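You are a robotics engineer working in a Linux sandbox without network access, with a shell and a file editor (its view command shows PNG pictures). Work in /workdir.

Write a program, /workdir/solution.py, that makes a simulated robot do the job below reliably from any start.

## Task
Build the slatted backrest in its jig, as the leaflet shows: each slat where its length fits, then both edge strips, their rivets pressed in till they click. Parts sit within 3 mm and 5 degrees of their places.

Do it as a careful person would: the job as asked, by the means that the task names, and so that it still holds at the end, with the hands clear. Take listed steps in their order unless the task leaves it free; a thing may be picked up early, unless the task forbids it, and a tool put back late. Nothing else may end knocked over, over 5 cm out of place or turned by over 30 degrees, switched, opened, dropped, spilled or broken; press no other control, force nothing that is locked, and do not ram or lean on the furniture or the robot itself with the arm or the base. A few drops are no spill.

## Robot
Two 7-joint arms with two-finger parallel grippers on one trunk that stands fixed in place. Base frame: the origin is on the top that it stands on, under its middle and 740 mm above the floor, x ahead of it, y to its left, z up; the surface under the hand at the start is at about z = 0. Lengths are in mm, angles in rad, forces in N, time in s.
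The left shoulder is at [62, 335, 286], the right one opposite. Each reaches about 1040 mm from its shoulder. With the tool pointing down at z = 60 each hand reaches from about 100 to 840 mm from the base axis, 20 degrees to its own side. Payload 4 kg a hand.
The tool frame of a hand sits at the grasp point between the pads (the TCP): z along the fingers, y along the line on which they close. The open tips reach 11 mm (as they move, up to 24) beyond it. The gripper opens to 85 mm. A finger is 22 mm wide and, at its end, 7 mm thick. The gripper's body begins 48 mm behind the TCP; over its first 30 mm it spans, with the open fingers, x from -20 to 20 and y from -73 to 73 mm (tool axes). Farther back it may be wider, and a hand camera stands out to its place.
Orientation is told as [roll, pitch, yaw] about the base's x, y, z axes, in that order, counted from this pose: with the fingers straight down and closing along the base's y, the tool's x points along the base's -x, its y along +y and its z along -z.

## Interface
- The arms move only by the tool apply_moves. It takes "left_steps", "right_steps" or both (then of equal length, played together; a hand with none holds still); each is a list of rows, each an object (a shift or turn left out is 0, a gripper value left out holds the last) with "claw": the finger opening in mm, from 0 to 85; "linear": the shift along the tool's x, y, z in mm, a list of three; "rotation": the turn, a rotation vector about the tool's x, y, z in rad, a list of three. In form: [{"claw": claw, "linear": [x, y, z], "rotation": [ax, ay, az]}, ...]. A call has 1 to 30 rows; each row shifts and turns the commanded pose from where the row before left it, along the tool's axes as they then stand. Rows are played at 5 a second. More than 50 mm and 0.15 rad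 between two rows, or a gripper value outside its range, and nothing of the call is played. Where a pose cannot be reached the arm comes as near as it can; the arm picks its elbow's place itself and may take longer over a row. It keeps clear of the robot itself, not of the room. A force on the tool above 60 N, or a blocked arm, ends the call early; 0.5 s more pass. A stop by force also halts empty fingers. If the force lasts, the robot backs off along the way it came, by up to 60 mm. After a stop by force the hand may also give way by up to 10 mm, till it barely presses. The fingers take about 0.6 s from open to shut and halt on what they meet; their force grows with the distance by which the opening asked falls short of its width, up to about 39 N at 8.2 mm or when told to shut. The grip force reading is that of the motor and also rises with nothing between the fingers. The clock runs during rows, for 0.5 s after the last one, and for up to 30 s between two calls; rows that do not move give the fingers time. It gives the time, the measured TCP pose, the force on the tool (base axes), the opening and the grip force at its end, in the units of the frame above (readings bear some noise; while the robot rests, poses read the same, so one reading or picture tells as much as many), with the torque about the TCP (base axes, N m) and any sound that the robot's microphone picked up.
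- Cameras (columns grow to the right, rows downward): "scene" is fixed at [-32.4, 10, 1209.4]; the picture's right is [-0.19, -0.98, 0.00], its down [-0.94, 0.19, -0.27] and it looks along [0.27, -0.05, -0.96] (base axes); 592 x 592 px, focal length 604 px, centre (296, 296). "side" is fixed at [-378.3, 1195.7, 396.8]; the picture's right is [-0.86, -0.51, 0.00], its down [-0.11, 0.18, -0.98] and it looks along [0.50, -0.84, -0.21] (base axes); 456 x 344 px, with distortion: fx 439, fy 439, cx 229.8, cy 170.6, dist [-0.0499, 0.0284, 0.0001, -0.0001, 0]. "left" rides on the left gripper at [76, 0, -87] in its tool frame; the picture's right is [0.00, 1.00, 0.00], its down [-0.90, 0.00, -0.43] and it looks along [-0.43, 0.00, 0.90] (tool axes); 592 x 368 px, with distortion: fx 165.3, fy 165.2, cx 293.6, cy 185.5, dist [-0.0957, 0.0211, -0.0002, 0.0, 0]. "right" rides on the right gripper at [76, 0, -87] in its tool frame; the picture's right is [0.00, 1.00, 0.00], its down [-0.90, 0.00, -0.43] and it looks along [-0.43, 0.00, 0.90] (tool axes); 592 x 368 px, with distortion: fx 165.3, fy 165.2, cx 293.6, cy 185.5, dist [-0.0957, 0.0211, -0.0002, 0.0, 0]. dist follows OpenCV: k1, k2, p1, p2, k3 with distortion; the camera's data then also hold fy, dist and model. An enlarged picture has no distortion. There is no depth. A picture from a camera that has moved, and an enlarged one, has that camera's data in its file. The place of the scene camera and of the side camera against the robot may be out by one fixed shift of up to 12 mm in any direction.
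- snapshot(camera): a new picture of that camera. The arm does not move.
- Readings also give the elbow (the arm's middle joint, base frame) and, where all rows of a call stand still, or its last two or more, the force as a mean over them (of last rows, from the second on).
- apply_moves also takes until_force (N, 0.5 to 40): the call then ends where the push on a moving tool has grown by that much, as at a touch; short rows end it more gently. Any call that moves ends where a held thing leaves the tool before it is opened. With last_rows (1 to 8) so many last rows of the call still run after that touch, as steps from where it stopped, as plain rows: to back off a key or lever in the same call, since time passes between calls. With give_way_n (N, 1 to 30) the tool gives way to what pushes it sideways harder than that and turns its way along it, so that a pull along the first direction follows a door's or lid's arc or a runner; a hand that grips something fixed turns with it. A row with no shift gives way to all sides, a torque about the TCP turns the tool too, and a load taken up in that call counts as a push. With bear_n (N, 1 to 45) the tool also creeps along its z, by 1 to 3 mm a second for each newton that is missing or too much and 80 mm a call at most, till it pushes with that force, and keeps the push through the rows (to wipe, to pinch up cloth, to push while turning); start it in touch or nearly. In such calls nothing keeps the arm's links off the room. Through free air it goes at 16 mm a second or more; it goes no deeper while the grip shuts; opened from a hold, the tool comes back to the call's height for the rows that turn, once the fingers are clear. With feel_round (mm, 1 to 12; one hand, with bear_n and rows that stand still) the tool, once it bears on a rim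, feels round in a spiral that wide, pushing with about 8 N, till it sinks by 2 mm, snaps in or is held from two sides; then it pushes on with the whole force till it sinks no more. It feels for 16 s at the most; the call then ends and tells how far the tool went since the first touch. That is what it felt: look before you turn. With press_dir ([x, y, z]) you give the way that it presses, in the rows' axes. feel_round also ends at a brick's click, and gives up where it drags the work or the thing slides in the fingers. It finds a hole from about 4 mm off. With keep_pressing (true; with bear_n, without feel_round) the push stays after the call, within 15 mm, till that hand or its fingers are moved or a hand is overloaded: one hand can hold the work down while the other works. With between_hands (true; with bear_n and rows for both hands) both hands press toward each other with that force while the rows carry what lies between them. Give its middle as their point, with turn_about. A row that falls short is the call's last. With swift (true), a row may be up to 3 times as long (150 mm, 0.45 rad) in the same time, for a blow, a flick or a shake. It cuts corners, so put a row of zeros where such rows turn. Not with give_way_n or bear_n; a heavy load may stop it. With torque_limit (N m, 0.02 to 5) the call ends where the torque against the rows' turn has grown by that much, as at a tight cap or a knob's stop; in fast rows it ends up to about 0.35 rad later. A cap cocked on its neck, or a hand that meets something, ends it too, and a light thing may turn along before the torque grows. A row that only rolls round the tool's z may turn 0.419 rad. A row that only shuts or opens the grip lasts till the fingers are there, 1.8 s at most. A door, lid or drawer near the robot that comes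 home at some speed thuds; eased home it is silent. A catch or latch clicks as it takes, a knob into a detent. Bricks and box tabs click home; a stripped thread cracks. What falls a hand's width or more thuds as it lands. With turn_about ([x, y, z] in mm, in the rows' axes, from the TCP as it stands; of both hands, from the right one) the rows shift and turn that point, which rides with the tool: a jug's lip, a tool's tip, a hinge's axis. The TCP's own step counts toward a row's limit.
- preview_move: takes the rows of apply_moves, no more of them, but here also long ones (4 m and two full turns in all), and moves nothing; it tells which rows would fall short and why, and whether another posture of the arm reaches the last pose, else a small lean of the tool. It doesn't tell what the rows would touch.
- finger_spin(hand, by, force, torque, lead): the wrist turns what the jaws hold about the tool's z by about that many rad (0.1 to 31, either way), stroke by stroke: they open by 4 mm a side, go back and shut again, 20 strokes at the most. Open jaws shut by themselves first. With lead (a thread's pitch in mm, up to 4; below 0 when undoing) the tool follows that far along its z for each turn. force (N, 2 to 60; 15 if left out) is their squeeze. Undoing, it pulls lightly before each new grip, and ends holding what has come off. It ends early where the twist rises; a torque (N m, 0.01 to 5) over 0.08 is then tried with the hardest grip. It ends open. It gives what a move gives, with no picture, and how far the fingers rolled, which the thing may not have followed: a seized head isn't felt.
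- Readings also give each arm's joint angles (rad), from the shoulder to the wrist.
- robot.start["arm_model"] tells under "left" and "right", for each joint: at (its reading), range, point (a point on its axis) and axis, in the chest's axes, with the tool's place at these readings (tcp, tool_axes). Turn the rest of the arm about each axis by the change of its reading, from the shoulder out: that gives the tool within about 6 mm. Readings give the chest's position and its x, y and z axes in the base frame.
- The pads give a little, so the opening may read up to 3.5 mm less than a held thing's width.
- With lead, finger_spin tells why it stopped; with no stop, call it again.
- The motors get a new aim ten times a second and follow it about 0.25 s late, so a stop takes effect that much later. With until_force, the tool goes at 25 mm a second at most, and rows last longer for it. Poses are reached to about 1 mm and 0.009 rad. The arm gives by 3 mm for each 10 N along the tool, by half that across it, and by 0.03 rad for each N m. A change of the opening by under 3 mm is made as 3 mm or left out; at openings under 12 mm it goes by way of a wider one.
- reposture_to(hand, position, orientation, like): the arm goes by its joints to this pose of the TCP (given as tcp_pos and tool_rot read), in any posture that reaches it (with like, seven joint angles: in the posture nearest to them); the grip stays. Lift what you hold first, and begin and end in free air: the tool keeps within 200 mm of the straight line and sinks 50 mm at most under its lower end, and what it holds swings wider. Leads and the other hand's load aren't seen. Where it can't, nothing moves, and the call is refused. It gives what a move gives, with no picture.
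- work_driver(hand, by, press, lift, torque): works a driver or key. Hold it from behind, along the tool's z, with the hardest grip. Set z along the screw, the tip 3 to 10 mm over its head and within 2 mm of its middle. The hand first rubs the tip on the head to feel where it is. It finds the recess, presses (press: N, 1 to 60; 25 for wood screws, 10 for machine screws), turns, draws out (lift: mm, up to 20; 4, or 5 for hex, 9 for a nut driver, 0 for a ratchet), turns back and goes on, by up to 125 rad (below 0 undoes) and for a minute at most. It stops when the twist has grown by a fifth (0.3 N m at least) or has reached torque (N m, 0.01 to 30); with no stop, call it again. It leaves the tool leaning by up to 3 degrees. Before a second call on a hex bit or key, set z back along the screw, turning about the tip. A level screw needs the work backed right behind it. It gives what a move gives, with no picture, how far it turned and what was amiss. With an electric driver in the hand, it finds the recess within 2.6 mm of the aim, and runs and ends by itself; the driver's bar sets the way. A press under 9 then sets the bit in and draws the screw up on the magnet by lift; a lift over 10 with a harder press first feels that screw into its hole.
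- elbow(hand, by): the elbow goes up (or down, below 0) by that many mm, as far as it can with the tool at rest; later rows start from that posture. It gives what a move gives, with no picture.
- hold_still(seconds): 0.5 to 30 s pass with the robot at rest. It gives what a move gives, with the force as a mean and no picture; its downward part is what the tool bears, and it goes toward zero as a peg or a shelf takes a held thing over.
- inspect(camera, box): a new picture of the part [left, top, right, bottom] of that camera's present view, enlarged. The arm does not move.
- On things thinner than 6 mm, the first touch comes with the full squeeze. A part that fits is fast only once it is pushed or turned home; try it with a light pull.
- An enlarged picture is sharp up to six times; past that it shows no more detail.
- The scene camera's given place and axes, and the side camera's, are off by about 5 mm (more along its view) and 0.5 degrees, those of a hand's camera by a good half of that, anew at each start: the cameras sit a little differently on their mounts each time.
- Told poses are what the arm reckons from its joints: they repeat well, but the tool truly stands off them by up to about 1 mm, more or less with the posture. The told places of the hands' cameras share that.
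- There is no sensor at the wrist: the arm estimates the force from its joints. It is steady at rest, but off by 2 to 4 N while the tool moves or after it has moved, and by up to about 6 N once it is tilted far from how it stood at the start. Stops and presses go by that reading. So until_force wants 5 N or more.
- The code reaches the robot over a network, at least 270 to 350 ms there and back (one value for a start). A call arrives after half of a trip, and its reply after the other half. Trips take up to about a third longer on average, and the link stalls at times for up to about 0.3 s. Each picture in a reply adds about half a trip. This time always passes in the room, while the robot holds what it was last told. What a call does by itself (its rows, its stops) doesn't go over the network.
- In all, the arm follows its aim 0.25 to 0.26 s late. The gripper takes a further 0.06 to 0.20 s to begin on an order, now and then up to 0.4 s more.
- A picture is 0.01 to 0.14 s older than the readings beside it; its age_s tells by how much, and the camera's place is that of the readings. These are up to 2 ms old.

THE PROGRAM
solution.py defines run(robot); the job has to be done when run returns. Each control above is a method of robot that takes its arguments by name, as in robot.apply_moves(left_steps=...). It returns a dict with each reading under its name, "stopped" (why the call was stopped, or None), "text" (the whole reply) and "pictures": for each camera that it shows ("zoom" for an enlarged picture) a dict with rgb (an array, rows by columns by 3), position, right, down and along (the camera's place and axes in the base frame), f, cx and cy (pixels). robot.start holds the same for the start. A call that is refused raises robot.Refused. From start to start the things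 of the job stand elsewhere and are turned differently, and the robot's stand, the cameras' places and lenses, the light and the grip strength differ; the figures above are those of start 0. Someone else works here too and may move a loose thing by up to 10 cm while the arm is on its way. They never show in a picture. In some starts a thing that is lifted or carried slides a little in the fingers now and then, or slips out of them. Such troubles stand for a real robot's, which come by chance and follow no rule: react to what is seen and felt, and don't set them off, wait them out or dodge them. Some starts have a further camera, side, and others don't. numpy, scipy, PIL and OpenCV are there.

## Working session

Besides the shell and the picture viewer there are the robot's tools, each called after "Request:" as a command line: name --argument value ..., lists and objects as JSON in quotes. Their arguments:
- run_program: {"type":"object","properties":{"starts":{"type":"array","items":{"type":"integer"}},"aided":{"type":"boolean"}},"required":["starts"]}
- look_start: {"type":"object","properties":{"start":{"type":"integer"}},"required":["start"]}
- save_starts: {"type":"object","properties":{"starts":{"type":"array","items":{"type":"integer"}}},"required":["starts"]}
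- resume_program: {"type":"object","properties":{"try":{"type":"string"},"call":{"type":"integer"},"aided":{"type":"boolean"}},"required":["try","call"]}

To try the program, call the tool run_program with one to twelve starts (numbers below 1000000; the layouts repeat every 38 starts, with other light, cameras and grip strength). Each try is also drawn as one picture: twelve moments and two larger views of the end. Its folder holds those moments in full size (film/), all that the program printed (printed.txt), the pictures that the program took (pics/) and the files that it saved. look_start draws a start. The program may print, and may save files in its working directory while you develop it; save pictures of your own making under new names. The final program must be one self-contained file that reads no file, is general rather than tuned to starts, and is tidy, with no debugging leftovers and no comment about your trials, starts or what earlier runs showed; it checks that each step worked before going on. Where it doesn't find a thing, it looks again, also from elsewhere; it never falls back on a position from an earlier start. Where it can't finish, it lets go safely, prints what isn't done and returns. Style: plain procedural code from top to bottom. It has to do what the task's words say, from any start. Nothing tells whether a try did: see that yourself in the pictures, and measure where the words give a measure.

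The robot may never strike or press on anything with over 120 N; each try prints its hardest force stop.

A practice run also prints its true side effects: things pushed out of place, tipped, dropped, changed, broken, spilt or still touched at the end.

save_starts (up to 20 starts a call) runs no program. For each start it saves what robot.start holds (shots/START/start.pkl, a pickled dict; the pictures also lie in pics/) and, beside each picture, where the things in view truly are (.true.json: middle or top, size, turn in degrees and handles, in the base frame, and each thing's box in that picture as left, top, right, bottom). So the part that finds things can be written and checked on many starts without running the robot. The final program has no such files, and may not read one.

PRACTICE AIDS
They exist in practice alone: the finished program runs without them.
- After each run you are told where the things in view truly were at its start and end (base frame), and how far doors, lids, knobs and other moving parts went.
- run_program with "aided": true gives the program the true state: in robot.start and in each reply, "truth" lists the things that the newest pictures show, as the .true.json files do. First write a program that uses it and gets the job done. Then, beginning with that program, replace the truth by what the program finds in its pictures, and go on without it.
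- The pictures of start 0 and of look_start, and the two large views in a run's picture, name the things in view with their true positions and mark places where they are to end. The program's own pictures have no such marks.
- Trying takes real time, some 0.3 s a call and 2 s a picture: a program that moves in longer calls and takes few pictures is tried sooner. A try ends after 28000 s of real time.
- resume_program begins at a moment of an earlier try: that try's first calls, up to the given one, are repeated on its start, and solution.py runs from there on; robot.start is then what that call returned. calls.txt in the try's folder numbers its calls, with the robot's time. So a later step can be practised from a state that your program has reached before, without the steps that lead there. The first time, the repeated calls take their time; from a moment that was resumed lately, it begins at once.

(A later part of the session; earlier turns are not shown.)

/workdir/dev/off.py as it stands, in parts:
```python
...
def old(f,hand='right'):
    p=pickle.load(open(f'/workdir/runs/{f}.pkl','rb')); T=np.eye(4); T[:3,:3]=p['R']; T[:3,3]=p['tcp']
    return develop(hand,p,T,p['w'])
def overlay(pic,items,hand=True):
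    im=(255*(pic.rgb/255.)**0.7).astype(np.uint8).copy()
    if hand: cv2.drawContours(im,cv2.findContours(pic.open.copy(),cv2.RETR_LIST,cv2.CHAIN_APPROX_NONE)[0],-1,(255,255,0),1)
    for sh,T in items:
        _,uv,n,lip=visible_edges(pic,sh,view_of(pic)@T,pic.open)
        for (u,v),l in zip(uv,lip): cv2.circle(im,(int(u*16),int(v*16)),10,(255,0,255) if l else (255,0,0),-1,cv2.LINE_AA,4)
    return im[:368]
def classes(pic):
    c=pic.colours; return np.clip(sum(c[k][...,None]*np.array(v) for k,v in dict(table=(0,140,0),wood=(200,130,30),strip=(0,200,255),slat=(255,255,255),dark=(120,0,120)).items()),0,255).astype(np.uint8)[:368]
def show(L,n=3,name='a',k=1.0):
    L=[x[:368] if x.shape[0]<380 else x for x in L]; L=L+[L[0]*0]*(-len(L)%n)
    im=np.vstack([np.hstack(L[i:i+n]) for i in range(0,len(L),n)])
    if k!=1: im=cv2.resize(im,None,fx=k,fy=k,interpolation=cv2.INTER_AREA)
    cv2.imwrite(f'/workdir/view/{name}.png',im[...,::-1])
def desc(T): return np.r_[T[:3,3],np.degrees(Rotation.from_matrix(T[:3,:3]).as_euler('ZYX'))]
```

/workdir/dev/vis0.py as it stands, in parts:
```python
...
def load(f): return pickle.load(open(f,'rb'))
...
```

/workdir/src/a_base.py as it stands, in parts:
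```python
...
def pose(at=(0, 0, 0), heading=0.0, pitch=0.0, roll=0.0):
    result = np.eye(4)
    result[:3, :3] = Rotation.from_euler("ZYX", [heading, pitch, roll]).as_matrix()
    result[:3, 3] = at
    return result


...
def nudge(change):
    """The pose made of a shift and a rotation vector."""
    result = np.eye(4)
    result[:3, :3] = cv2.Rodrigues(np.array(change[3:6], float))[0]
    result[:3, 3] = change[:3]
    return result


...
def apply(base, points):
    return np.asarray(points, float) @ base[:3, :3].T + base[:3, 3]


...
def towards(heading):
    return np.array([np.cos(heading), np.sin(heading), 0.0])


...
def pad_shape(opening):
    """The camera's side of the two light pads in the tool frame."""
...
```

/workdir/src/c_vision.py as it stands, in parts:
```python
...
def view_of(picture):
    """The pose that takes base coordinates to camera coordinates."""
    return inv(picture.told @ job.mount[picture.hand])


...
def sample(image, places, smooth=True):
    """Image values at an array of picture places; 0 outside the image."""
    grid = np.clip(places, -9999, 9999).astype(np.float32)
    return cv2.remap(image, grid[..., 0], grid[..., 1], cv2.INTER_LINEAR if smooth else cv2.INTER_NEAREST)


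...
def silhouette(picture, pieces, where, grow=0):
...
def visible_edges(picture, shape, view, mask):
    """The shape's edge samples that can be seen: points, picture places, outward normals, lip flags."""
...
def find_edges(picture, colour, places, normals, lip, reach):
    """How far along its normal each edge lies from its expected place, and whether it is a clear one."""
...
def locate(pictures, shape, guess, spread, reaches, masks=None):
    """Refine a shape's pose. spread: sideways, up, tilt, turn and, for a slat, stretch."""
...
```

```bash
cd /workdir && cat src/c_vision.py && cat dev/off.py dev/t1.py
```

```text
# ------------------------------------------------------------------------------------- pictures

def view_of(picture):
    """The pose that takes base coordinates to camera coordinates."""
    return inv(picture.told @ job.mount[picture.hand])


def pixels(picture, points):
    """Picture places of points in camera coordinates."""
    return picture.centre + picture.f * points[..., :2] / np.maximum(points[..., 2:], 1.0)


def project(picture, points):
    return pixels(picture, apply(view_of(picture), points))


def ground_points(picture, places, z):
    """Where the rays through picture places come down to the height z."""
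    camera = inv(view_of(picture))
    rays = np.c_[(np.atleast_2d(places) - picture.centre) / picture.f, np.ones(np.size(places) // 2)] @ camera[:3, :3].T
    return camera[:3, 3] + rays * ((z - camera[2, 3]) / np.minimum(rays[:, 2], -0.05))[:, None]


def sample(image, places, smooth=True):
    """Image values at an array of picture places; 0 outside the image."""
    grid = np.clip(places, -9999, 9999).astype(np.float32)
    return cv2.remap(image, grid[..., 0], grid[..., 1], cv2.INTER_LINEAR if smooth else cv2.INTER_NEAREST)


def fill(mask, corners, value=1):
    hull = cv2.convexHull(np.round(8 * np.clip(corners, -9999, 9999)).astype(np.int32))
    return cv2.fillConvexPoly(mask, hull, value, shift=3)


def silhouette(picture, pieces, where, grow=0):
    mask = np.zeros(picture.rgb.shape[:2], np.uint8)
    view = view_of(picture) @ where
    for piece in pieces:
        points = apply(view, piece)
        if points[:, 2].min() > 1:
            fill(mask, pixels(picture, points))
    return cv2.dilate(mask, disc(grow))


def disc(radius):
    size = 2 * int(round(radius)) + 1
    return cv2.getStructuringElement(cv2.MORPH_ELLIPSE, (size, size))


def tones(rgb):
    """Per pixel: lack of green, warmth and brightness, as logarithms."""
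    red, green, blue = np.moveaxis(np.log(cv2.GaussianBlur(rgb, (0, 0), 1.0) + 2), -1, 0)
    return np.dstack([red + blue - 2 * green, red - blue, green])


def table_tone(rgb):
    """The commonest greenish tone of a wide picture."""
    values = tones(rgb).reshape(-1, 3)
    values = values[(values[:, 2] > 3.7) & (values[:, 2] < 5.45)]
    values = values[values[:, 0] < np.percentile(values[:, 0], 15) + 0.1]
    return np.median(values, 0)


def colour_maps(rgb, table):
    """How much each pixel looks like the table, wood, a strip, a slat or a dark part (0 to 1)."""
    grey, warm, light = np.moveaxis(tones(rgb) - table.astype(np.float32), -1, 0)

    def above(values, level, width):
        return np.clip(0.5 + (values - level) / width, 0, 1)

    strip, wood = above(-warm, 0.40, 0.2), above(warm, 0.38, 0.2)
    neutral = above(grey, 0.17, 0.12) * (1 - strip) * (1 - wood)
    green = (1 - neutral) * (1 - strip) * (1 - wood)
    backdrop = ((neutral < 0.3) & (light > -1.0)).astype(np.float32)
    level = cv2.blur(light * backdrop, (121, 121)) / (cv2.blur(backdrop, (121, 121)) + 0.02)
    bright = above(light - level, -0.28, 0.2)
    dark = np.maximum(neutral * (1 - bright), above(level - light, 1.0, 0.3))
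    return {"table": green * (1 - dark), "wood": wood * (1 - dark), "strip": strip * (1 - dark),
            "slat": neutral * bright, "dark": dark}


def develop(hand, shot, tool, opening):
    """Turn a picture of the robot's into one with camera pose, colour maps and the mask of what is in view."""
    told = np.eye(4)
    told[:3, :3] = Rotation.from_matrix(np.c_[shot["right"], shot["down"], shot["along"]]).as_matrix()
    told[:3, 3] = shot["position"]
    picture = SimpleNamespace(hand=hand, rgb=np.asarray(shot["rgb"], np.float32), told=told, tool=tool, f=shot["f"],
                              centre=np.array([shot["cx"], shot["cy"]]) - 0.5, opening=opening)
    if hand not in job.table_tone:
        job.table_tone[hand] = table_tone(picture.rgb)
    picture.colours = colour_maps(picture.rgb, job.table_tone[hand])
    margin = picture.f * (0.004 if hand in job.calibrated else 0.05)
    picture.open = 1 - silhouette(picture, gripper_pieces(opening), tool, margin + 1)
    picture.open[:4] = picture.open[-4:] = picture.open[:, :4] = picture.open[:, -4:] = 0
    return picture


# ------------------------------------------------------------------------------ fitting outlines

def visible_edges(picture, shape, view, mask):
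    """The shape's edge samples that can be seen: points, picture places, outward normals, lip flags."""
    edges = shape.edges
    rays = inv(view)[:3, 3] - edges[:, :3]
    first, second = (edges[:, 6:9] * rays).sum(1) > 0, (edges[:, 9:12] * rays).sum(1) > 0
    lip = edges[:, 12] > 0
    edges = edges[np.where(lip, first, first & ~second if shape is FRAME else first != second)]
    points = apply(view, edges[:, :3])
    places = pixels(picture, points)
    along = pixels(picture, apply(view, edges[:, :3] + 0.1 * edges[:, 3:6])) - places
    normals = unit(along[:, ::-1] * [1, -1])
    outward = np.where(edges[:, 12:] > 0, edges[:, 9:12], edges[:, 6:9] + edges[:, 9:12])
    outward = pixels(picture, apply(view, edges[:, :3] + 0.1 * outward)) - places
    normals *= np.where((normals * outward).sum(1) < 0, -1, 1)[:, None]
    keep = points[:, 2] > 20
    if keep.any():
        keep &= sample(mask, places[None], False)[0] > 0
    return edges[keep, :3], places[keep], normals[keep], edges[keep, 12] > 0


def find_edges(picture, colour, places, normals, lip, reach):
    """How far along its normal each edge lies from its expected place, and whether it is a clear one."""
    steps = np.arange(-np.ceil(reach) - 4, np.ceil(reach) + 4.1, 0.5)
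    lines = places[:, None] + steps[None, :, None] * normals[:, None]
    along = (normals[:, ::-1] * [1, -1])[:, None]
    profile = sum(sample(picture.rgb, lines + k * along) for k in (-1, 0, 1)) / 3
    slope = 2 * ndimage.gaussian_filter1d(profile, 1.6, axis=1, order=1)
    strength = np.where(lip[:, None], -slope.sum(2) / np.sqrt(3), norm(slope, axis=2))
    member = sample(picture.colours[colour], lines)
    leaving = np.where(lip[:, None], 1, np.clip(np.roll(member, 5, 1) - np.roll(member, -5, 1), 0, 1))
    peak = (strength >= np.roll(strength, 1, 1)) & (strength > np.roll(strength, -1, 1)) & (abs(steps) <= reach)
    height, width = picture.open.shape
    peak &= ((lines > 2) & (lines < [width - 3, height - 3])).all(2)
    score = peak * np.sqrt(np.maximum(strength, 0)) * (0.15 + leaving) * np.exp(-0.5 * (steps / reach) ** 2)
    rows, best = np.arange(len(places)), np.clip(score.argmax(1), 1, len(steps) - 2)
    before, top, after = (strength[rows, best + k] for k in (-1, 0, 1))
    offsets = steps[best] + 0.25 * np.clip((before - after) / np.minimum(before - 2 * top + after, -1e-6), -1, 1)
    clear = (score[rows, best] > 0) & (top > 2.0)
    return offsets, clear * (0.25 + 0.75 * leaving[rows, best])


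def fit_outlines(sights, spread, reaches):
    """Find the small changes that lay outlines on their pictures.

    A sight is (picture, shape, mask, view), where view(changes) takes the shape to the camera.
    spread is each change's expected size, and reaches the search width of each round in mm.
    Gives the changes, the share of the outline that lies on an edge and the number of samples.
    """
    spread = np.asarray(spread, float)
    changes = np.zeros(len(spread))
    for reach_mm in reaches:
        matrix, pull = np.diag(spread ** -2.0), -changes / spread ** 2
        hits = count = 0
        for picture, shape, mask, view in sights:
            points, places, normals, lip = visible_edges(picture, shape, view(changes), mask)
            if len(points) < 5:
                continue
            scale = picture.f / np.median(apply(view(changes), points)[:, 2])
            reach = max(2.0, reach_mm * scale)
            offsets, trust = find_edges(picture, shape.colour, places, normals, lip, reach)
            slopes = np.array([((pixels(picture, apply(view(changes + step), points)) - places) * normals).sum(1)
                               for step in np.diag(spread * 1e-3)]).T / (spread * 1e-3)
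            weights = trust / (1 + (offsets / (0.35 * reach)) ** 2) ** 2 / max(1.0, 0.4 * reach) ** 2
            matrix += slopes.T @ (slopes * weights[:, None])
            pull += slopes.T @ (weights * offsets)
            hits += ((trust > 0.4) & (abs(offsets) < max(1.2, 0.5 * scale))).sum()
            count += len(points)
        changes += np.linalg.solve(matrix, pull)
    return changes, hits / max(count, 1), count


def locate(pictures, shape, guess, spread, reaches, masks=None):
    """Refine a shape's pose. spread: sideways, up, tilt, turn and, for a slat, stretch."""
    sideways, height, tilt, turn, stretch = (*spread, 1e-6)[:5]

    def placed(changes):
        result = guess.copy()
        result[:3, :3] = nudge(changes)[:3, :3] @ guess[:3, :3]
        return moved(result, changes[:3])

    sights = [(picture, shape, mask, lambda c, view=view_of(picture): view @ placed(c) @ np.diag([1 + c[6], 1, 1, 1]))
              for picture, mask in zip(pictures, masks or [picture.open for picture in pictures])]
    changes, share, count = fit_outlines(sights, [sideways, sideways, height, tilt, tilt, turn, stretch], reaches)
    return SimpleNamespace(shape=shape, pose=placed(changes), stretch=1 + changes[6], share=share, count=count)
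import pickle,sys
for f in ('a_base','c_vision'): exec(open(f'/workdir/src/{f}.py').read())
np.set_printoptions(precision=2,suppress=True,linewidth=170)
job.mount={h:np.eye(4) for h in HANDS}; job.table_tone={}; job.calibrated=set()
def old(f,hand='right'):
    p=pickle.load(open(f'/workdir/runs/{f}.pkl','rb')); T=np.eye(4); T[:3,:3]=p['R']; T[:3,3]=p['tcp']
    return develop(hand,p,T,p['w'])
def overlay(pic,items,hand=True):
    im=(255*(pic.rgb/255.)**0.7).astype(np.uint8).copy()
    if hand: cv2.drawContours(im,cv2.findContours(pic.open.copy(),cv2.RETR_LIST,cv2.CHAIN_APPROX_NONE)[0],-1,(255,255,0),1)
    for sh,T in items:
        _,uv,n,lip=visible_edges(pic,sh,view_of(pic)@T,pic.open)
        for (u,v),l in zip(uv,lip): cv2.circle(im,(int(u*16),int(v*16)),10,(255,0,255) if l else (255,0,0),-1,cv2.LINE_AA,4)
    return im[:368]
def classes(pic):
    c=pic.colours; return np.clip(sum(c[k][...,None]*np.array(v) for k,v in dict(table=(0,140,0),wood=(200,130,30),strip=(0,200,255),slat=(255,255,255),dark=(120,0,120)).items()),0,255).astype(np.uint8)[:368]
def show(L,n=3,name='a',k=1.0):
    L=[x[:368] if x.shape[0]<380 else x for x in L]; L=L+[L[0]*0]*(-len(L)%n)
    im=np.vstack([np.hstack(L[i:i+n]) for i in range(0,len(L),n)])
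    if k!=1: im=cv2.resize(im,None,fx=k,fy=k,interpolation=cv2.INTER_AREA)
    cv2.imwrite(f'/workdir/view/{name}.png',im[...,::-1])
def desc(T): return np.r_[T[:3,3],np.degrees(Rotation.from_matrix(T[:3,:3]).as_euler('ZYX'))]
exec(open('/workdir/dev/off.py').read())
import time
m=pickle.load(open('/workdir/dev/geo1.pkl','rb'))[0]
job.mount['right']=nudge(np.r_[m[:3],-m[3:]]); job.calibrated.add('right')
old('009_start14/a1'); print(job.table_tone)
L=[]
P=[old(f'013_start14/c{i}') for i in (2,3,4)]
for pit in (-0.05,0.3):
    t=time.time(); r=locate(P,RIVET,pose((480,-520,7.5),-0.9,pit),(3,1.5,0.2,0.2),(4,3,2,1.5,1,0.6,0.6)); print(desc(r.pose),r.share,r.count,time.time()-t)
L+=[overlay(p,[(RIVET,r.pose)]) for p in P]
G=inv(P[2].tool)@r.pose; print('in hand',desc(G))
for n in ('c5','c6'):
    p=old('013_start14/'+n); q=locate([p],RIVET,p.tool@G,(1.5,1.5,0.1,0.1),(2,1.5,1,0.6,0.6)); print(desc(inv(p.tool)@q.pose),q.share,q.count,'tip',apply(q.pose,[19,0,0]),desc(q.pose))
s=locate([p],STRIP,pose((361,-140,23.6),0.169),(2,0.3,0.002,0.01),(2,1.5,1,0.6,0.6)); print(desc(s.pose),s.share,apply(s.pose,[112.6,0,8]))
L+=[overlay(p,[(RIVET,q.pose),(STRIP,s.pose)]),classes(p)]
P=[old(f'010_start14/a{i}') for i in (3,4)]
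r=locate(P,SLATS[0],pose((445,-15,28),np.pi/2),(2,1,0.02,0.02),(4,3,2,1,0.6,0.6)); print(desc(r.pose),r.share,r.count)
f=locate(P,FRAME,pose((361,-15,23.6)),(2,0.3,0.001,0.01),(3,2,1,0.6,0.6)); print(desc(f.pose),f.share,f.count)
L+=[overlay(p,[(SLATS[0],r.pose),(FRAME,f.pose)]) for p in P]+[classes(P[0])]
p=old('007_start14/f85'); L.append(overlay(p,[(pad_shape(p.opening),p.tool)]))
show(L)
```

```bash
cd /workdir && cat dev/core0.py && cat dev/truth.py
```

```text
import time, pickle
import cv2
import numpy as np
from scipy.spatial.transform import Rotation as Rot
HANDS=('left','right')
SIDE={'left':1,'right':-1}
UPPER,FORE,WRIST=420.8,314.4,309.4
ARM={h:{} for h in HANDS}
G={}
def wrap(a): return (a+np.pi)%(2*np.pi)-np.pi
def tool_axes(heading,lean=0.0): return Rot.from_euler('ZXY',[heading,np.pi,lean]).as_matrix()
def heading_lean(R):
    h=np.arctan2(R[0,1],-R[1,1]); return h,np.arctan2(-(-R[2,0]),-R[2,2])
def shoulder(h): return np.array([60,330*SIDE[h],285.7])
def posture(h,p,R):
    w=p-WRIST*R[:,2]-shoulder(h); d=np.linalg.norm(w)
    c=(d*d-UPPER**2-FORE**2)/(2*UPPER*FORE)
    if abs(c)>1: return None
    q4=np.arccos(c); az=np.arctan2(w[1],w[0])
    q2=np.arctan2(np.hypot(w[0],w[1]),w[2])-np.arctan2(FORE*np.sin(q4),UPPER+FORE*c)
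    M=Rot.from_euler('ZY',[az,q2+q4]).as_matrix().T@R@np.diag([-1,-1,1.])
    q5,q6,q7=np.arctan2(M[1,2],M[0,2]),np.arccos(np.clip(M[2,2],-1,1)),np.arctan2(M[2,1],-M[2,0])
    s=SIDE[h]
    return np.array([-s*az,q2,0,q4,s*q5,q6,s*q7])
def note(r):
    G['last']=r
    for h in HANDS:
        if h+'_tcp_pos' in r:
            ARM[h].update(p=np.array(r[h+'_tcp_pos'],float),R=Rot.from_euler('xyz',r[h+'_tool_rot']).as_matrix()@np.diag([-1.,1,-1]),q=np.array(r[h+'_joint angles']),w=r[h+'_gripper_width'],F=np.array(r[h+'_contact_force']))
    return r
def rows_along(start,poses,step=45,turn=0.14):
    rows=[]; p0,R0=start
    for p1,R1 in poses:
        rv=Rot.from_matrix(R0.T@R1).as_rotvec()
        n=int(max(1,np.ceil(np.linalg.norm(p1-p0)/step),np.ceil(np.linalg.norm(rv)/turn)))
        for i in range(n):
            R=R0@Rot.from_rotvec(rv*i/n).as_matrix()
            rows.append({'linear':(R.T@(p1-p0)/n).tolist(),'rotation':(rv/n).tolist()})
        p0,R0=p1,R1
    return rows
def play(robot,h,poses,claw=None,step=45,still=0,quiet=False,**kw):
    a=ARM[h]; poses=[(np.array(p,float),R) for p,R in poses]
    rows=rows_along(a['aim'],poses,step)+[{} for _ in range(still)]
    if claw is not None: rows[0]['claw']=claw
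    while rows:
        r=note(robot.apply_moves(**{h+'_steps':rows[:30]},**kw)); rows=rows[30:]
        if r['stopped']: break
    p,R=poses[-1]; a['aim']=(p,R)
    e=a['p']-p; er=1000*Rot.from_matrix(a['R']@R.T).as_rotvec()
    if not quiet: print(h,'go',p.round(1),'err',e.round(1),er.round(0),'F',a['F'],'w',a['w'],'q',a['q'].round(2),r['stopped'],'t',r['time_s'])
    if r['stopped'] or np.linalg.norm(e)>6:
        a['aim']=(a['p'],a['R']); print([l for l in r['text'].split('\n') if not l.startswith(('left_','right_','chest'))])
    return r
def jump(robot,h,p,R):
    p=np.array(p,float); q=posture(h,p,R)
    r=note(robot.reposture_to(hand=h,position=p.tolist(),orientation=Rot.from_matrix(R@np.diag([-1.,1,-1])).as_euler('xyz').tolist(),like=q.tolist()))
    a=ARM[h]; a['aim']=(p,R)
    print(h,'jump',p,q.round(2),'->',a['p'],a['q'].round(2),r['stopped'],r['time_s'])
def arc(h,start,p1,R1):
    p0,R0=start; s=shoulder(h); out=[]
    def par(p,R):
        hd,ln=heading_lean(R); w=p-WRIST*R[:,2]-s; az=np.arctan2(w[1],w[0])
        return np.array([np.hypot(w[0],w[1]),az,p[2],wrap(hd-az),ln])
    A,B=par(p0,R0),par(np.array(p1,float),R1)
    n=int(max(1,np.linalg.norm(p1-p0)/45+1,abs(B[3]+B[1]-A[3]-A[1])/0.13+1,abs(B[4]-A[4])/0.13+1))
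    for i in range(1,n+1):
        r,az,z,hd,ln=A+(B-A)*i/n; R=tool_axes(hd+az,ln)
        p=s+np.array([r*np.cos(az),r*np.sin(az),0])+WRIST*R[:,2]; p[2]=z; out.append((p,R))
    return out
def travel(robot,h,p,R,**kw):
    return play(robot,h,arc(h,ARM[h]['aim'],np.array(p,float),R),**kw)
def view_pose(P,dist,heading,lean):
    R=tool_axes(heading,lean)
    return np.array(P)-dist*(R@np.array([-0.431,0,0.902]))-R@np.array([76,0,-87]),R
def shot(robot,h,name,c=(294,185),half=50,cam=None):
    z=robot.inspect(camera=cam or h,box=[c[0]-half,c[1]-half*0.62,c[0]+half,c[1]+half*0.62]); p=z['pictures']['zoom']
    p['tcp']=ARM[h]['p']; p['R']=ARM[h]['R']; p['w']=ARM[h]['w']; p['q']=ARM[h]['q']; p['hand']=h
    cv2.imwrite(name+'.png',p['rgb'][...,::-1]); pickle.dump(p,open(name+'.pkl','wb'))
    return p
import pickle,json,glob,numpy as np
def things(s):
    T={}
    for f in sorted(glob.glob(f'/workdir/shots/{s}/pics/*.true.json')):
        for t in json.load(open(f))['things']:
            if 'centre' in t: T[(t['name'],tuple(np.round(t['centre'])))]=t
    return list(T.values())
if __name__=='__main__':
    for s in range(38):
        T=things(s)
        print(s,[(int(t['centre'][0]),int(t['centre'][1]),int(t['yaw'])) for t in T if t['name'] in('leaflet','backrest frame')],[(int(t['centre'][0]),int(t['centre'][1]),int(t['yaw']),t['tilt']) for t in T if t['name']=='push rivet'])
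```

View /workdir/view/a.png

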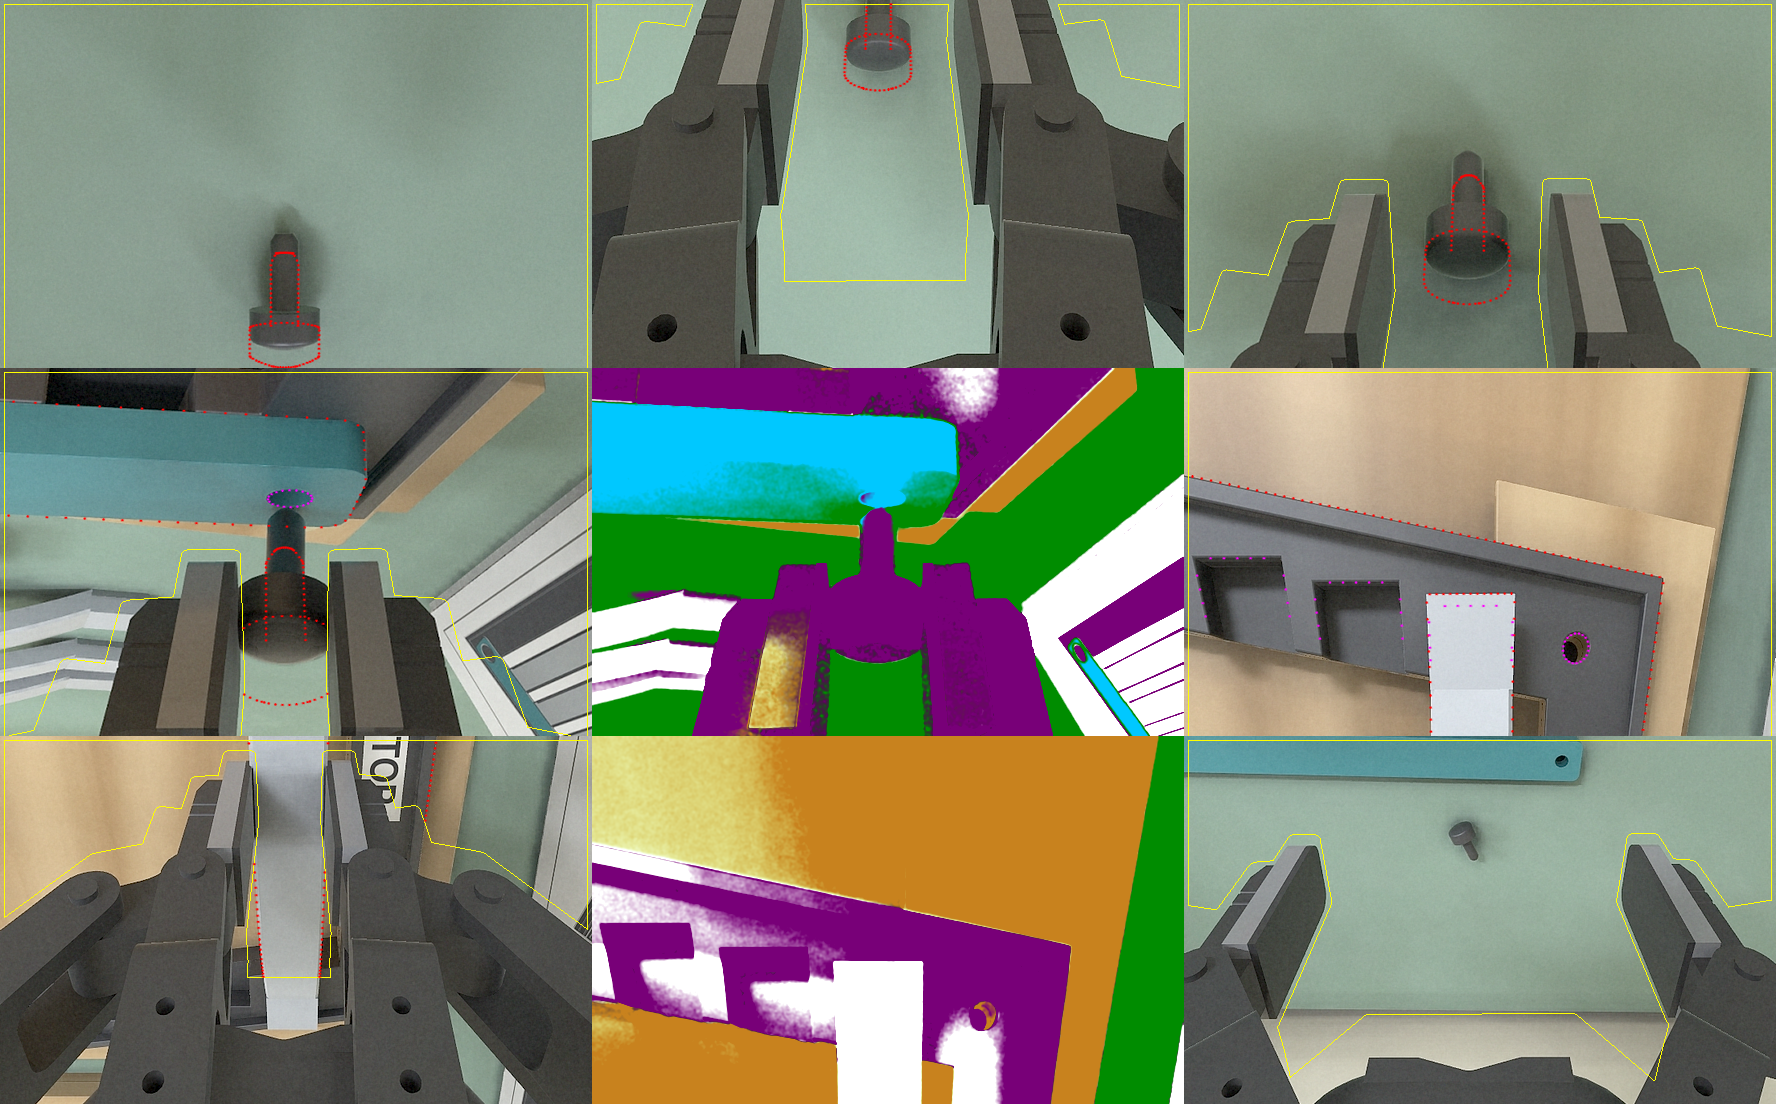

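View /workdir/start0/pics/000_scene.png

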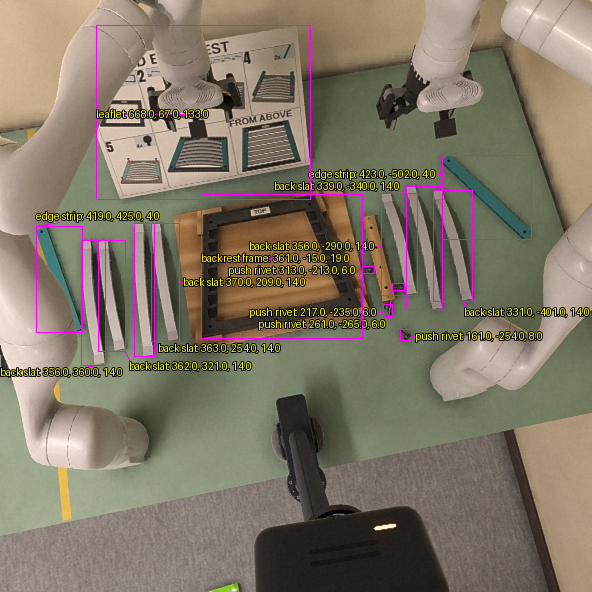

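```bash
cd /workdir && cat solution.py | tail -n +66; cat runs/014_start14/printed.txt | tail -30; cat runs/013_start14/calls.txt | tail -25
```

```text
    for i in range(1,n+1):
        r,az,z,hd,ln=A+(B-A)*i/n; R=tool_axes(hd+az,ln)
        p=s+np.array([r*np.cos(az),r*np.sin(az),0])+WRIST*R[:,2]; p[2]=z; out.append((p,R))
    return out
def travel(robot,h,p,R,**kw):
    return play(robot,h,arc(h,ARM[h]['aim'],np.array(p,float),R),**kw)
def view_pose(P,dist,heading,lean):
    R=tool_axes(heading,lean)
    return np.array(P)-dist*(R@np.array([-0.431,0,0.902]))-R@np.array([76,0,-87]),R
def shot(robot,h,name,c=(294,185),half=50,cam=None):
    z=robot.inspect(camera=cam or h,box=[c[0]-half,c[1]-half*0.62,c[0]+half,c[1]+half*0.62]); p=z['pictures']['zoom']
    p['tcp']=ARM[h]['p']; p['R']=ARM[h]['R']; p['w']=ARM[h]['w']; p['q']=ARM[h]['q']; p['hand']=h
    cv2.imwrite(name+'.png',p['rgb'][...,::-1]); pickle.dump(p,open(name+'.pkl','wb'))
    return p
def say(r): print('   ',[l for l in r['text'].split('\n') if not l.startswith(('left_','right_','chest','time','right joints'))],r['right_grasp_force'],r['right_gripper_width'])
def jump(robot,h,p,R):
    p=np.array(p,float); q=posture(h,p,R)
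    if abs(q[4])>np.pi/2: q[4],q[5],q[6]=wrap(q[4]+np.pi),-q[5],wrap(q[6]+np.pi)
    r=note(robot.reposture_to(hand=h,position=p.tolist(),orientation=Rot.from_matrix(R@np.diag([-1.,1,-1])).as_euler('xyz').tolist(),like=q.tolist()))
    a=ARM[h]; a['aim']=(p,R)
    print('jump',q.round(2),'->',(a['p']-p).round(1),a['q'].round(2),r['stopped'],r['time_s'],a['w'])

def run(robot):
    np.set_printoptions(precision=2,suppress=True,linewidth=170)
    note(robot.hold_still(seconds=0.5)); h='right'; ARM[h]['aim']=(ARM[h]['p'],ARM[h]['R']); Z=np.array([0,0,1.])
    g=np.array([-5.0,0,24.4-3]); hole=np.array([472,-121.1,31.6]); R=tool_axes(np.pi/2+0.3,np.radians(-40)); p=hole+19*Z-R@g
    say(play(robot,h,[(p-10*Z,R)],step=1.2,until_force=6,quiet=True)); shot(robot,h,'d0',(294,200),50)
    print(ARM[h]['p']-p); p=ARM[h]['p']
    say(play(robot,h,[(p,R)],claw=26,still=2,quiet=True)); shot(robot,h,'d1',(294,200),50)
    play(robot,h,[(p+15*Z-20*R[:,2],R),(p+50*Z,R)],step=10,quiet=True)
    R=tool_axes(np.pi/2+0.3,0); p=hole+24.5*Z
    jump(robot,h,p+45*Z,R); shot(robot,h,'d2',(294,150),50)
    play(robot,h,[(p+45*Z,R)],claw=0,still=2,quiet=True)
    play(robot,h,[(p+26*Z,R)],step=10,quiet=True)
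    for z in (22,18,14,10,7,4,2,0,-2):
        r=play(robot,h,[(p+z*Z,R)],step=1.5,still=2,quiet=True); print(z,ARM[h]['p']-p,ARM[h]['F']); say(r)
    play(robot,h,[(p+45*Z,R)],step=10,quiet=True);  shot(robot,h,'d3',(294,150),50)
['time_s: 95.7', "right joints allow a turn about the tool's z of: [5.061, -2.793]", "stopped in row 5 (right hand): the force on the tool changed by as much as was asked; the commanded pose now lies on the row's line, as far along as the tool got"]
    ["stopped in row 5 (right hand): the force on the tool changed by as much as was asked; the commanded pose now lies on the row's line, as far along as the tool got"] 42.5 14.0
[-0.2  -0.1   5.62]
    [] 0.1 26.0
jump [0.47 0.6  0.   1.75 0.   0.79 1.4 ] -> [-0.3 -0.1 -0.2] [ 0.45  0.61 -0.03  1.75  0.03  0.79  1.38] None 103.3 26.0
22 [ 0.1  0.2 22.1] [ 0.7 -0.1  2. ]
    [] 33.9 0.0
18 [ 0.   0.3 17.7] [0.2 0.4 1.5]
    [] 33.7 0.0
14 [ 0.3  0.4 14. ] [ 1.  -0.2  1.2]
    [] 33.8 0.0
10 [-0.2  0.1 10.7] [-0.3  1.2  0.5]
    [] 33.9 0.0
7 [0.  0.4 7.2] [ 1.3 -0.7  0.9]
    [] 33.7 0.0
4 [0.2 0.3 4.5] [ 0.5 -0.4  2.5]
    [] 33.6 0.0
2 [0.1 0.2 2.3] [1.8 0.  0.8]
    [] 33.4 0.0
0 [0.1 0.4 0.2] [1.3 0.6 2. ]
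    [] 33.9 0.0
-2 [ 0.3  0.5 -0.2] [ 1.6 -0.8  5. ]
    [] 32.3 0.0
29 51.1 s elbow
30 52.4 s hold_still
31 53.4 s apply_moves
32 54.5 s apply_moves
33 55.5 s apply_moves
34 56.5 s apply_moves
35 57.5 s apply_moves
36 58.5 s apply_moves
37 59.8 s apply_moves
38 63.5 s reposture_to
39 65.1 s apply_moves
40 66.8 s apply_moves
41 68.0 s apply_moves
42 68.3 s inspect
43 74.2 s reposture_to
44 74.6 s inspect
45 77.2 s apply_moves
46 77.5 s inspect
47 79.5 s apply_moves
48 81.1 s apply_moves
49 81.4 s inspect
50 87.1 s reposture_to
51 90.5 s reposture_to
52 92.1 s apply_moves
53 92.4 s inspect
```

```bash
cd /workdir && python - <<'E'
import re
s=open('src/c_vision.py').read()
s=s.replace("""    if keep.any():
        keep &= sample(mask, places[None], False)[0] > 0
""","""    if keep.any():
        keep &= sample(mask, places[None], False)[0] > 0
        if shape is RIVET:
            own = silhouette(picture, shape.pieces, inv(view_of(picture)) @ view)
            keep &= sample(own, (places + 2.5 * normals)[None], False)[0] == 0
""")
open('src/c_vision.py','w').write(s)
E
cat > dev/t1.py <<'E'
exec(open('/workdir/dev/off.py').read())
import time
m=pickle.load(open('/workdir/dev/geo1.pkl','rb'))[0]
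job.mount['right']=nudge(np.r_[m[:3],-m[3:]]); job.calibrated.add('right')
old('009_start14/a1'); print(job.table_tone)
L=[]
P=[old(f'013_start14/c{i}') for i in (2,3,4)]
for pit in (-0.05,0.3):
  for d in (2,4,6):
    t=time.time(); r=locate(P,RIVET,pose(np.array((480,-520,7.5))+d*towards(-0.9),-0.9,pit),(3,1.5,0.2,0.2),(3,2,1.5,1,0.6,0.6)); print(desc(r.pose),r.share,r.count,time.time()-t)
L+=[overlay(p,[(RIVET,r.pose)]) for p in P]
G=inv(P[2].tool)@r.pose; print('in hand',desc(G))
for n in ('c5','c6'):
    p=old('013_start14/'+n); q=locate([p],RIVET,p.tool@G,(1.5,1.5,0.1,0.1),(2,1.5,1,0.6,0.6)); print(desc(inv(p.tool)@q.pose),q.share,q.count,'tip',apply(q.pose,[19,0,0]),desc(q.pose))
    L.append(overlay(p,[(RIVET,q.pose)]))
s=locate([p],STRIP,pose((361,-140,23.6),0.169),(2,0.3,0.002,0.01),(2,1.5,1,0.6,0.6)); print(desc(s.pose),s.share,apply(s.pose,[112.6,0,8]))
p=old('007_start14/f85'); print(p.opening); L.append(overlay(p,[(pad_shape(p.opening),p.tool)]))
show(L)
E
python dev/t1.py
```

```text
{'right': array([-0.34, -0.06,  4.82], dtype=float32)}
[ 481.6  -521.61    7.18  -51.96   -2.73    0.38] 0.22709163346613545 251 0.027309417724609375
[ 483.07 -523.49    7.01  -51.49   13.92   -1.6 ] 0.4775510204081633 245 0.02534341812133789
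[ 483.88 -524.54    8.19  -51.74    1.07   -1.34] 0.41767068273092367 249 0.02520298957824707
[ 482.23 -522.34    5.39  -51.47   25.72    0.87] 0.4026548672566372 226 0.024700164794921875
[ 483.18 -523.67    7.62  -51.38   19.72   -4.45] 0.5252100840336135 238 0.024468660354614258
[ 483.23 -523.76    7.77  -51.33   16.84   -4.64] 0.5041322314049587 242 0.023719310760498047
in hand [ -1.77   0.28  25.35   0.04 -66.91 175.25]
[ -0.89  -0.11  24.53   2.37 -66.24 172.98] 0.5245901639344263 61 tip [ 494.17 -538.26   73.35] [ 483.   -523.84   78.66  -52.26   16.24   -5.05]
[ -0.09  -0.17  25.11   2.62 -66.17 173.28] 0.873015873015873 63 tip [ 473.1  -125.03   32.18] [ 471.13 -120.     50.4   -68.62   73.49  179.54]
[ 361.37 -139.64   23.36    9.78    0.06    0.03] 0.7971014492753623 [ 472.34 -120.51   31.23]
85.2
```

View /workdir/view/a.png

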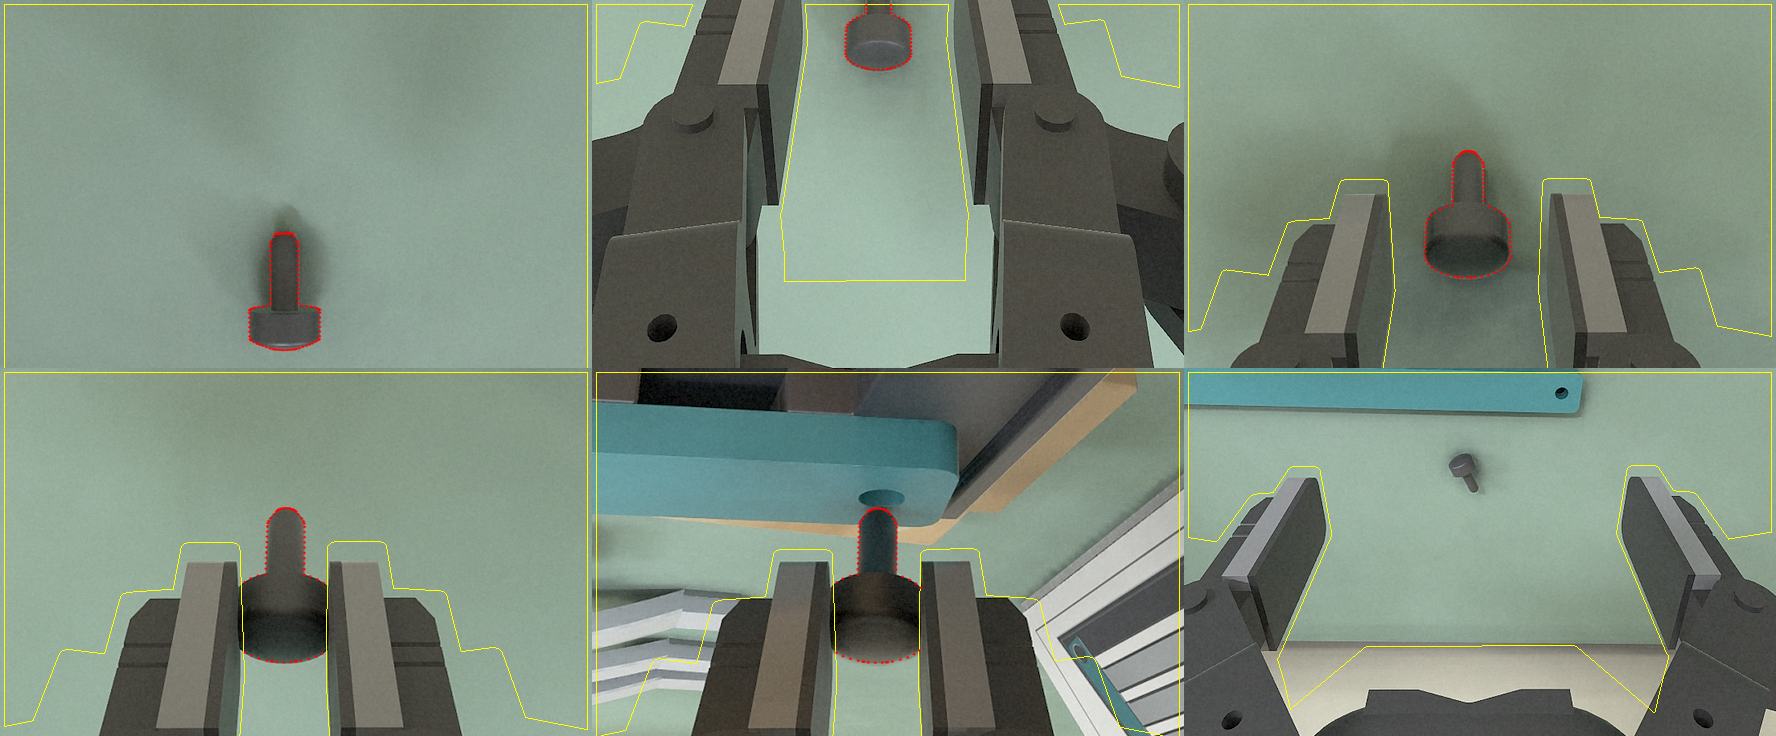

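```bash
cd /workdir && cat > dev/t2.py <<'E'
exec(open('/workdir/dev/off.py').read())
m=pickle.load(open('/workdir/dev/geo1.pkl','rb'))[0]
job.mount['right']=nudge(np.r_[m[:3],-m[3:]]); job.calibrated.add('right')
old('009_start14/a1')
P=[old(f'013_start14/c{i}') for i in (2,3,4)]
r=locate(P,RIVET,pose((483.2,-523.7,7.5),-0.9,0.3),(3,1.5,0.2,0.2),(3,2,1.5,1,0.6,0.6))
L=[]
def big(p,sh,T,mask,k=5,half=60):
    pts,uv,n,lip=visible_edges(p,sh,view_of(p)@T,mask)
    off,tr=find_edges(p,sh.colour,uv,n,lip,4)
    c=uv.mean(0).astype(int); x0,y0=max(0,c[0]-half),max(0,min(c[1]-half,368-2*half))
    out=[]
    for im in ((255*(p.rgb/255.)**0.6).astype(np.uint8),classes(p)):
        im=cv2.resize(im[y0:y0+2*half,x0:x0+2*half],None,fx=k,fy=k,interpolation=cv2.INTER_CUBIC)
        for a,b,t in zip(uv,uv+off[:,None]*n,tr):
            f=lambda q:tuple(((q-[x0,y0]+0.5)*k).astype(int))
            cv2.circle(im,f(a),1,(255,0,0),-1); cv2.circle(im,f(b),2,(255,255,0) if t>0.4 else (0,0,255),-1)
        out.append(im)
    return np.vstack(out)
L=[big(p,RIVET,r.pose,p.open,4,70) for p in (P[0],P[2])]
p=old('013_start14/c5'); sh=pad_shape(p.opening); L.append(big(p,sh,p.tool,p.open*0+1,2,140))
cv2.imwrite('/workdir/view/a.png',np.hstack(L)[...,::-1])
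E
python dev/t2.py
```

```text
(no output)
```

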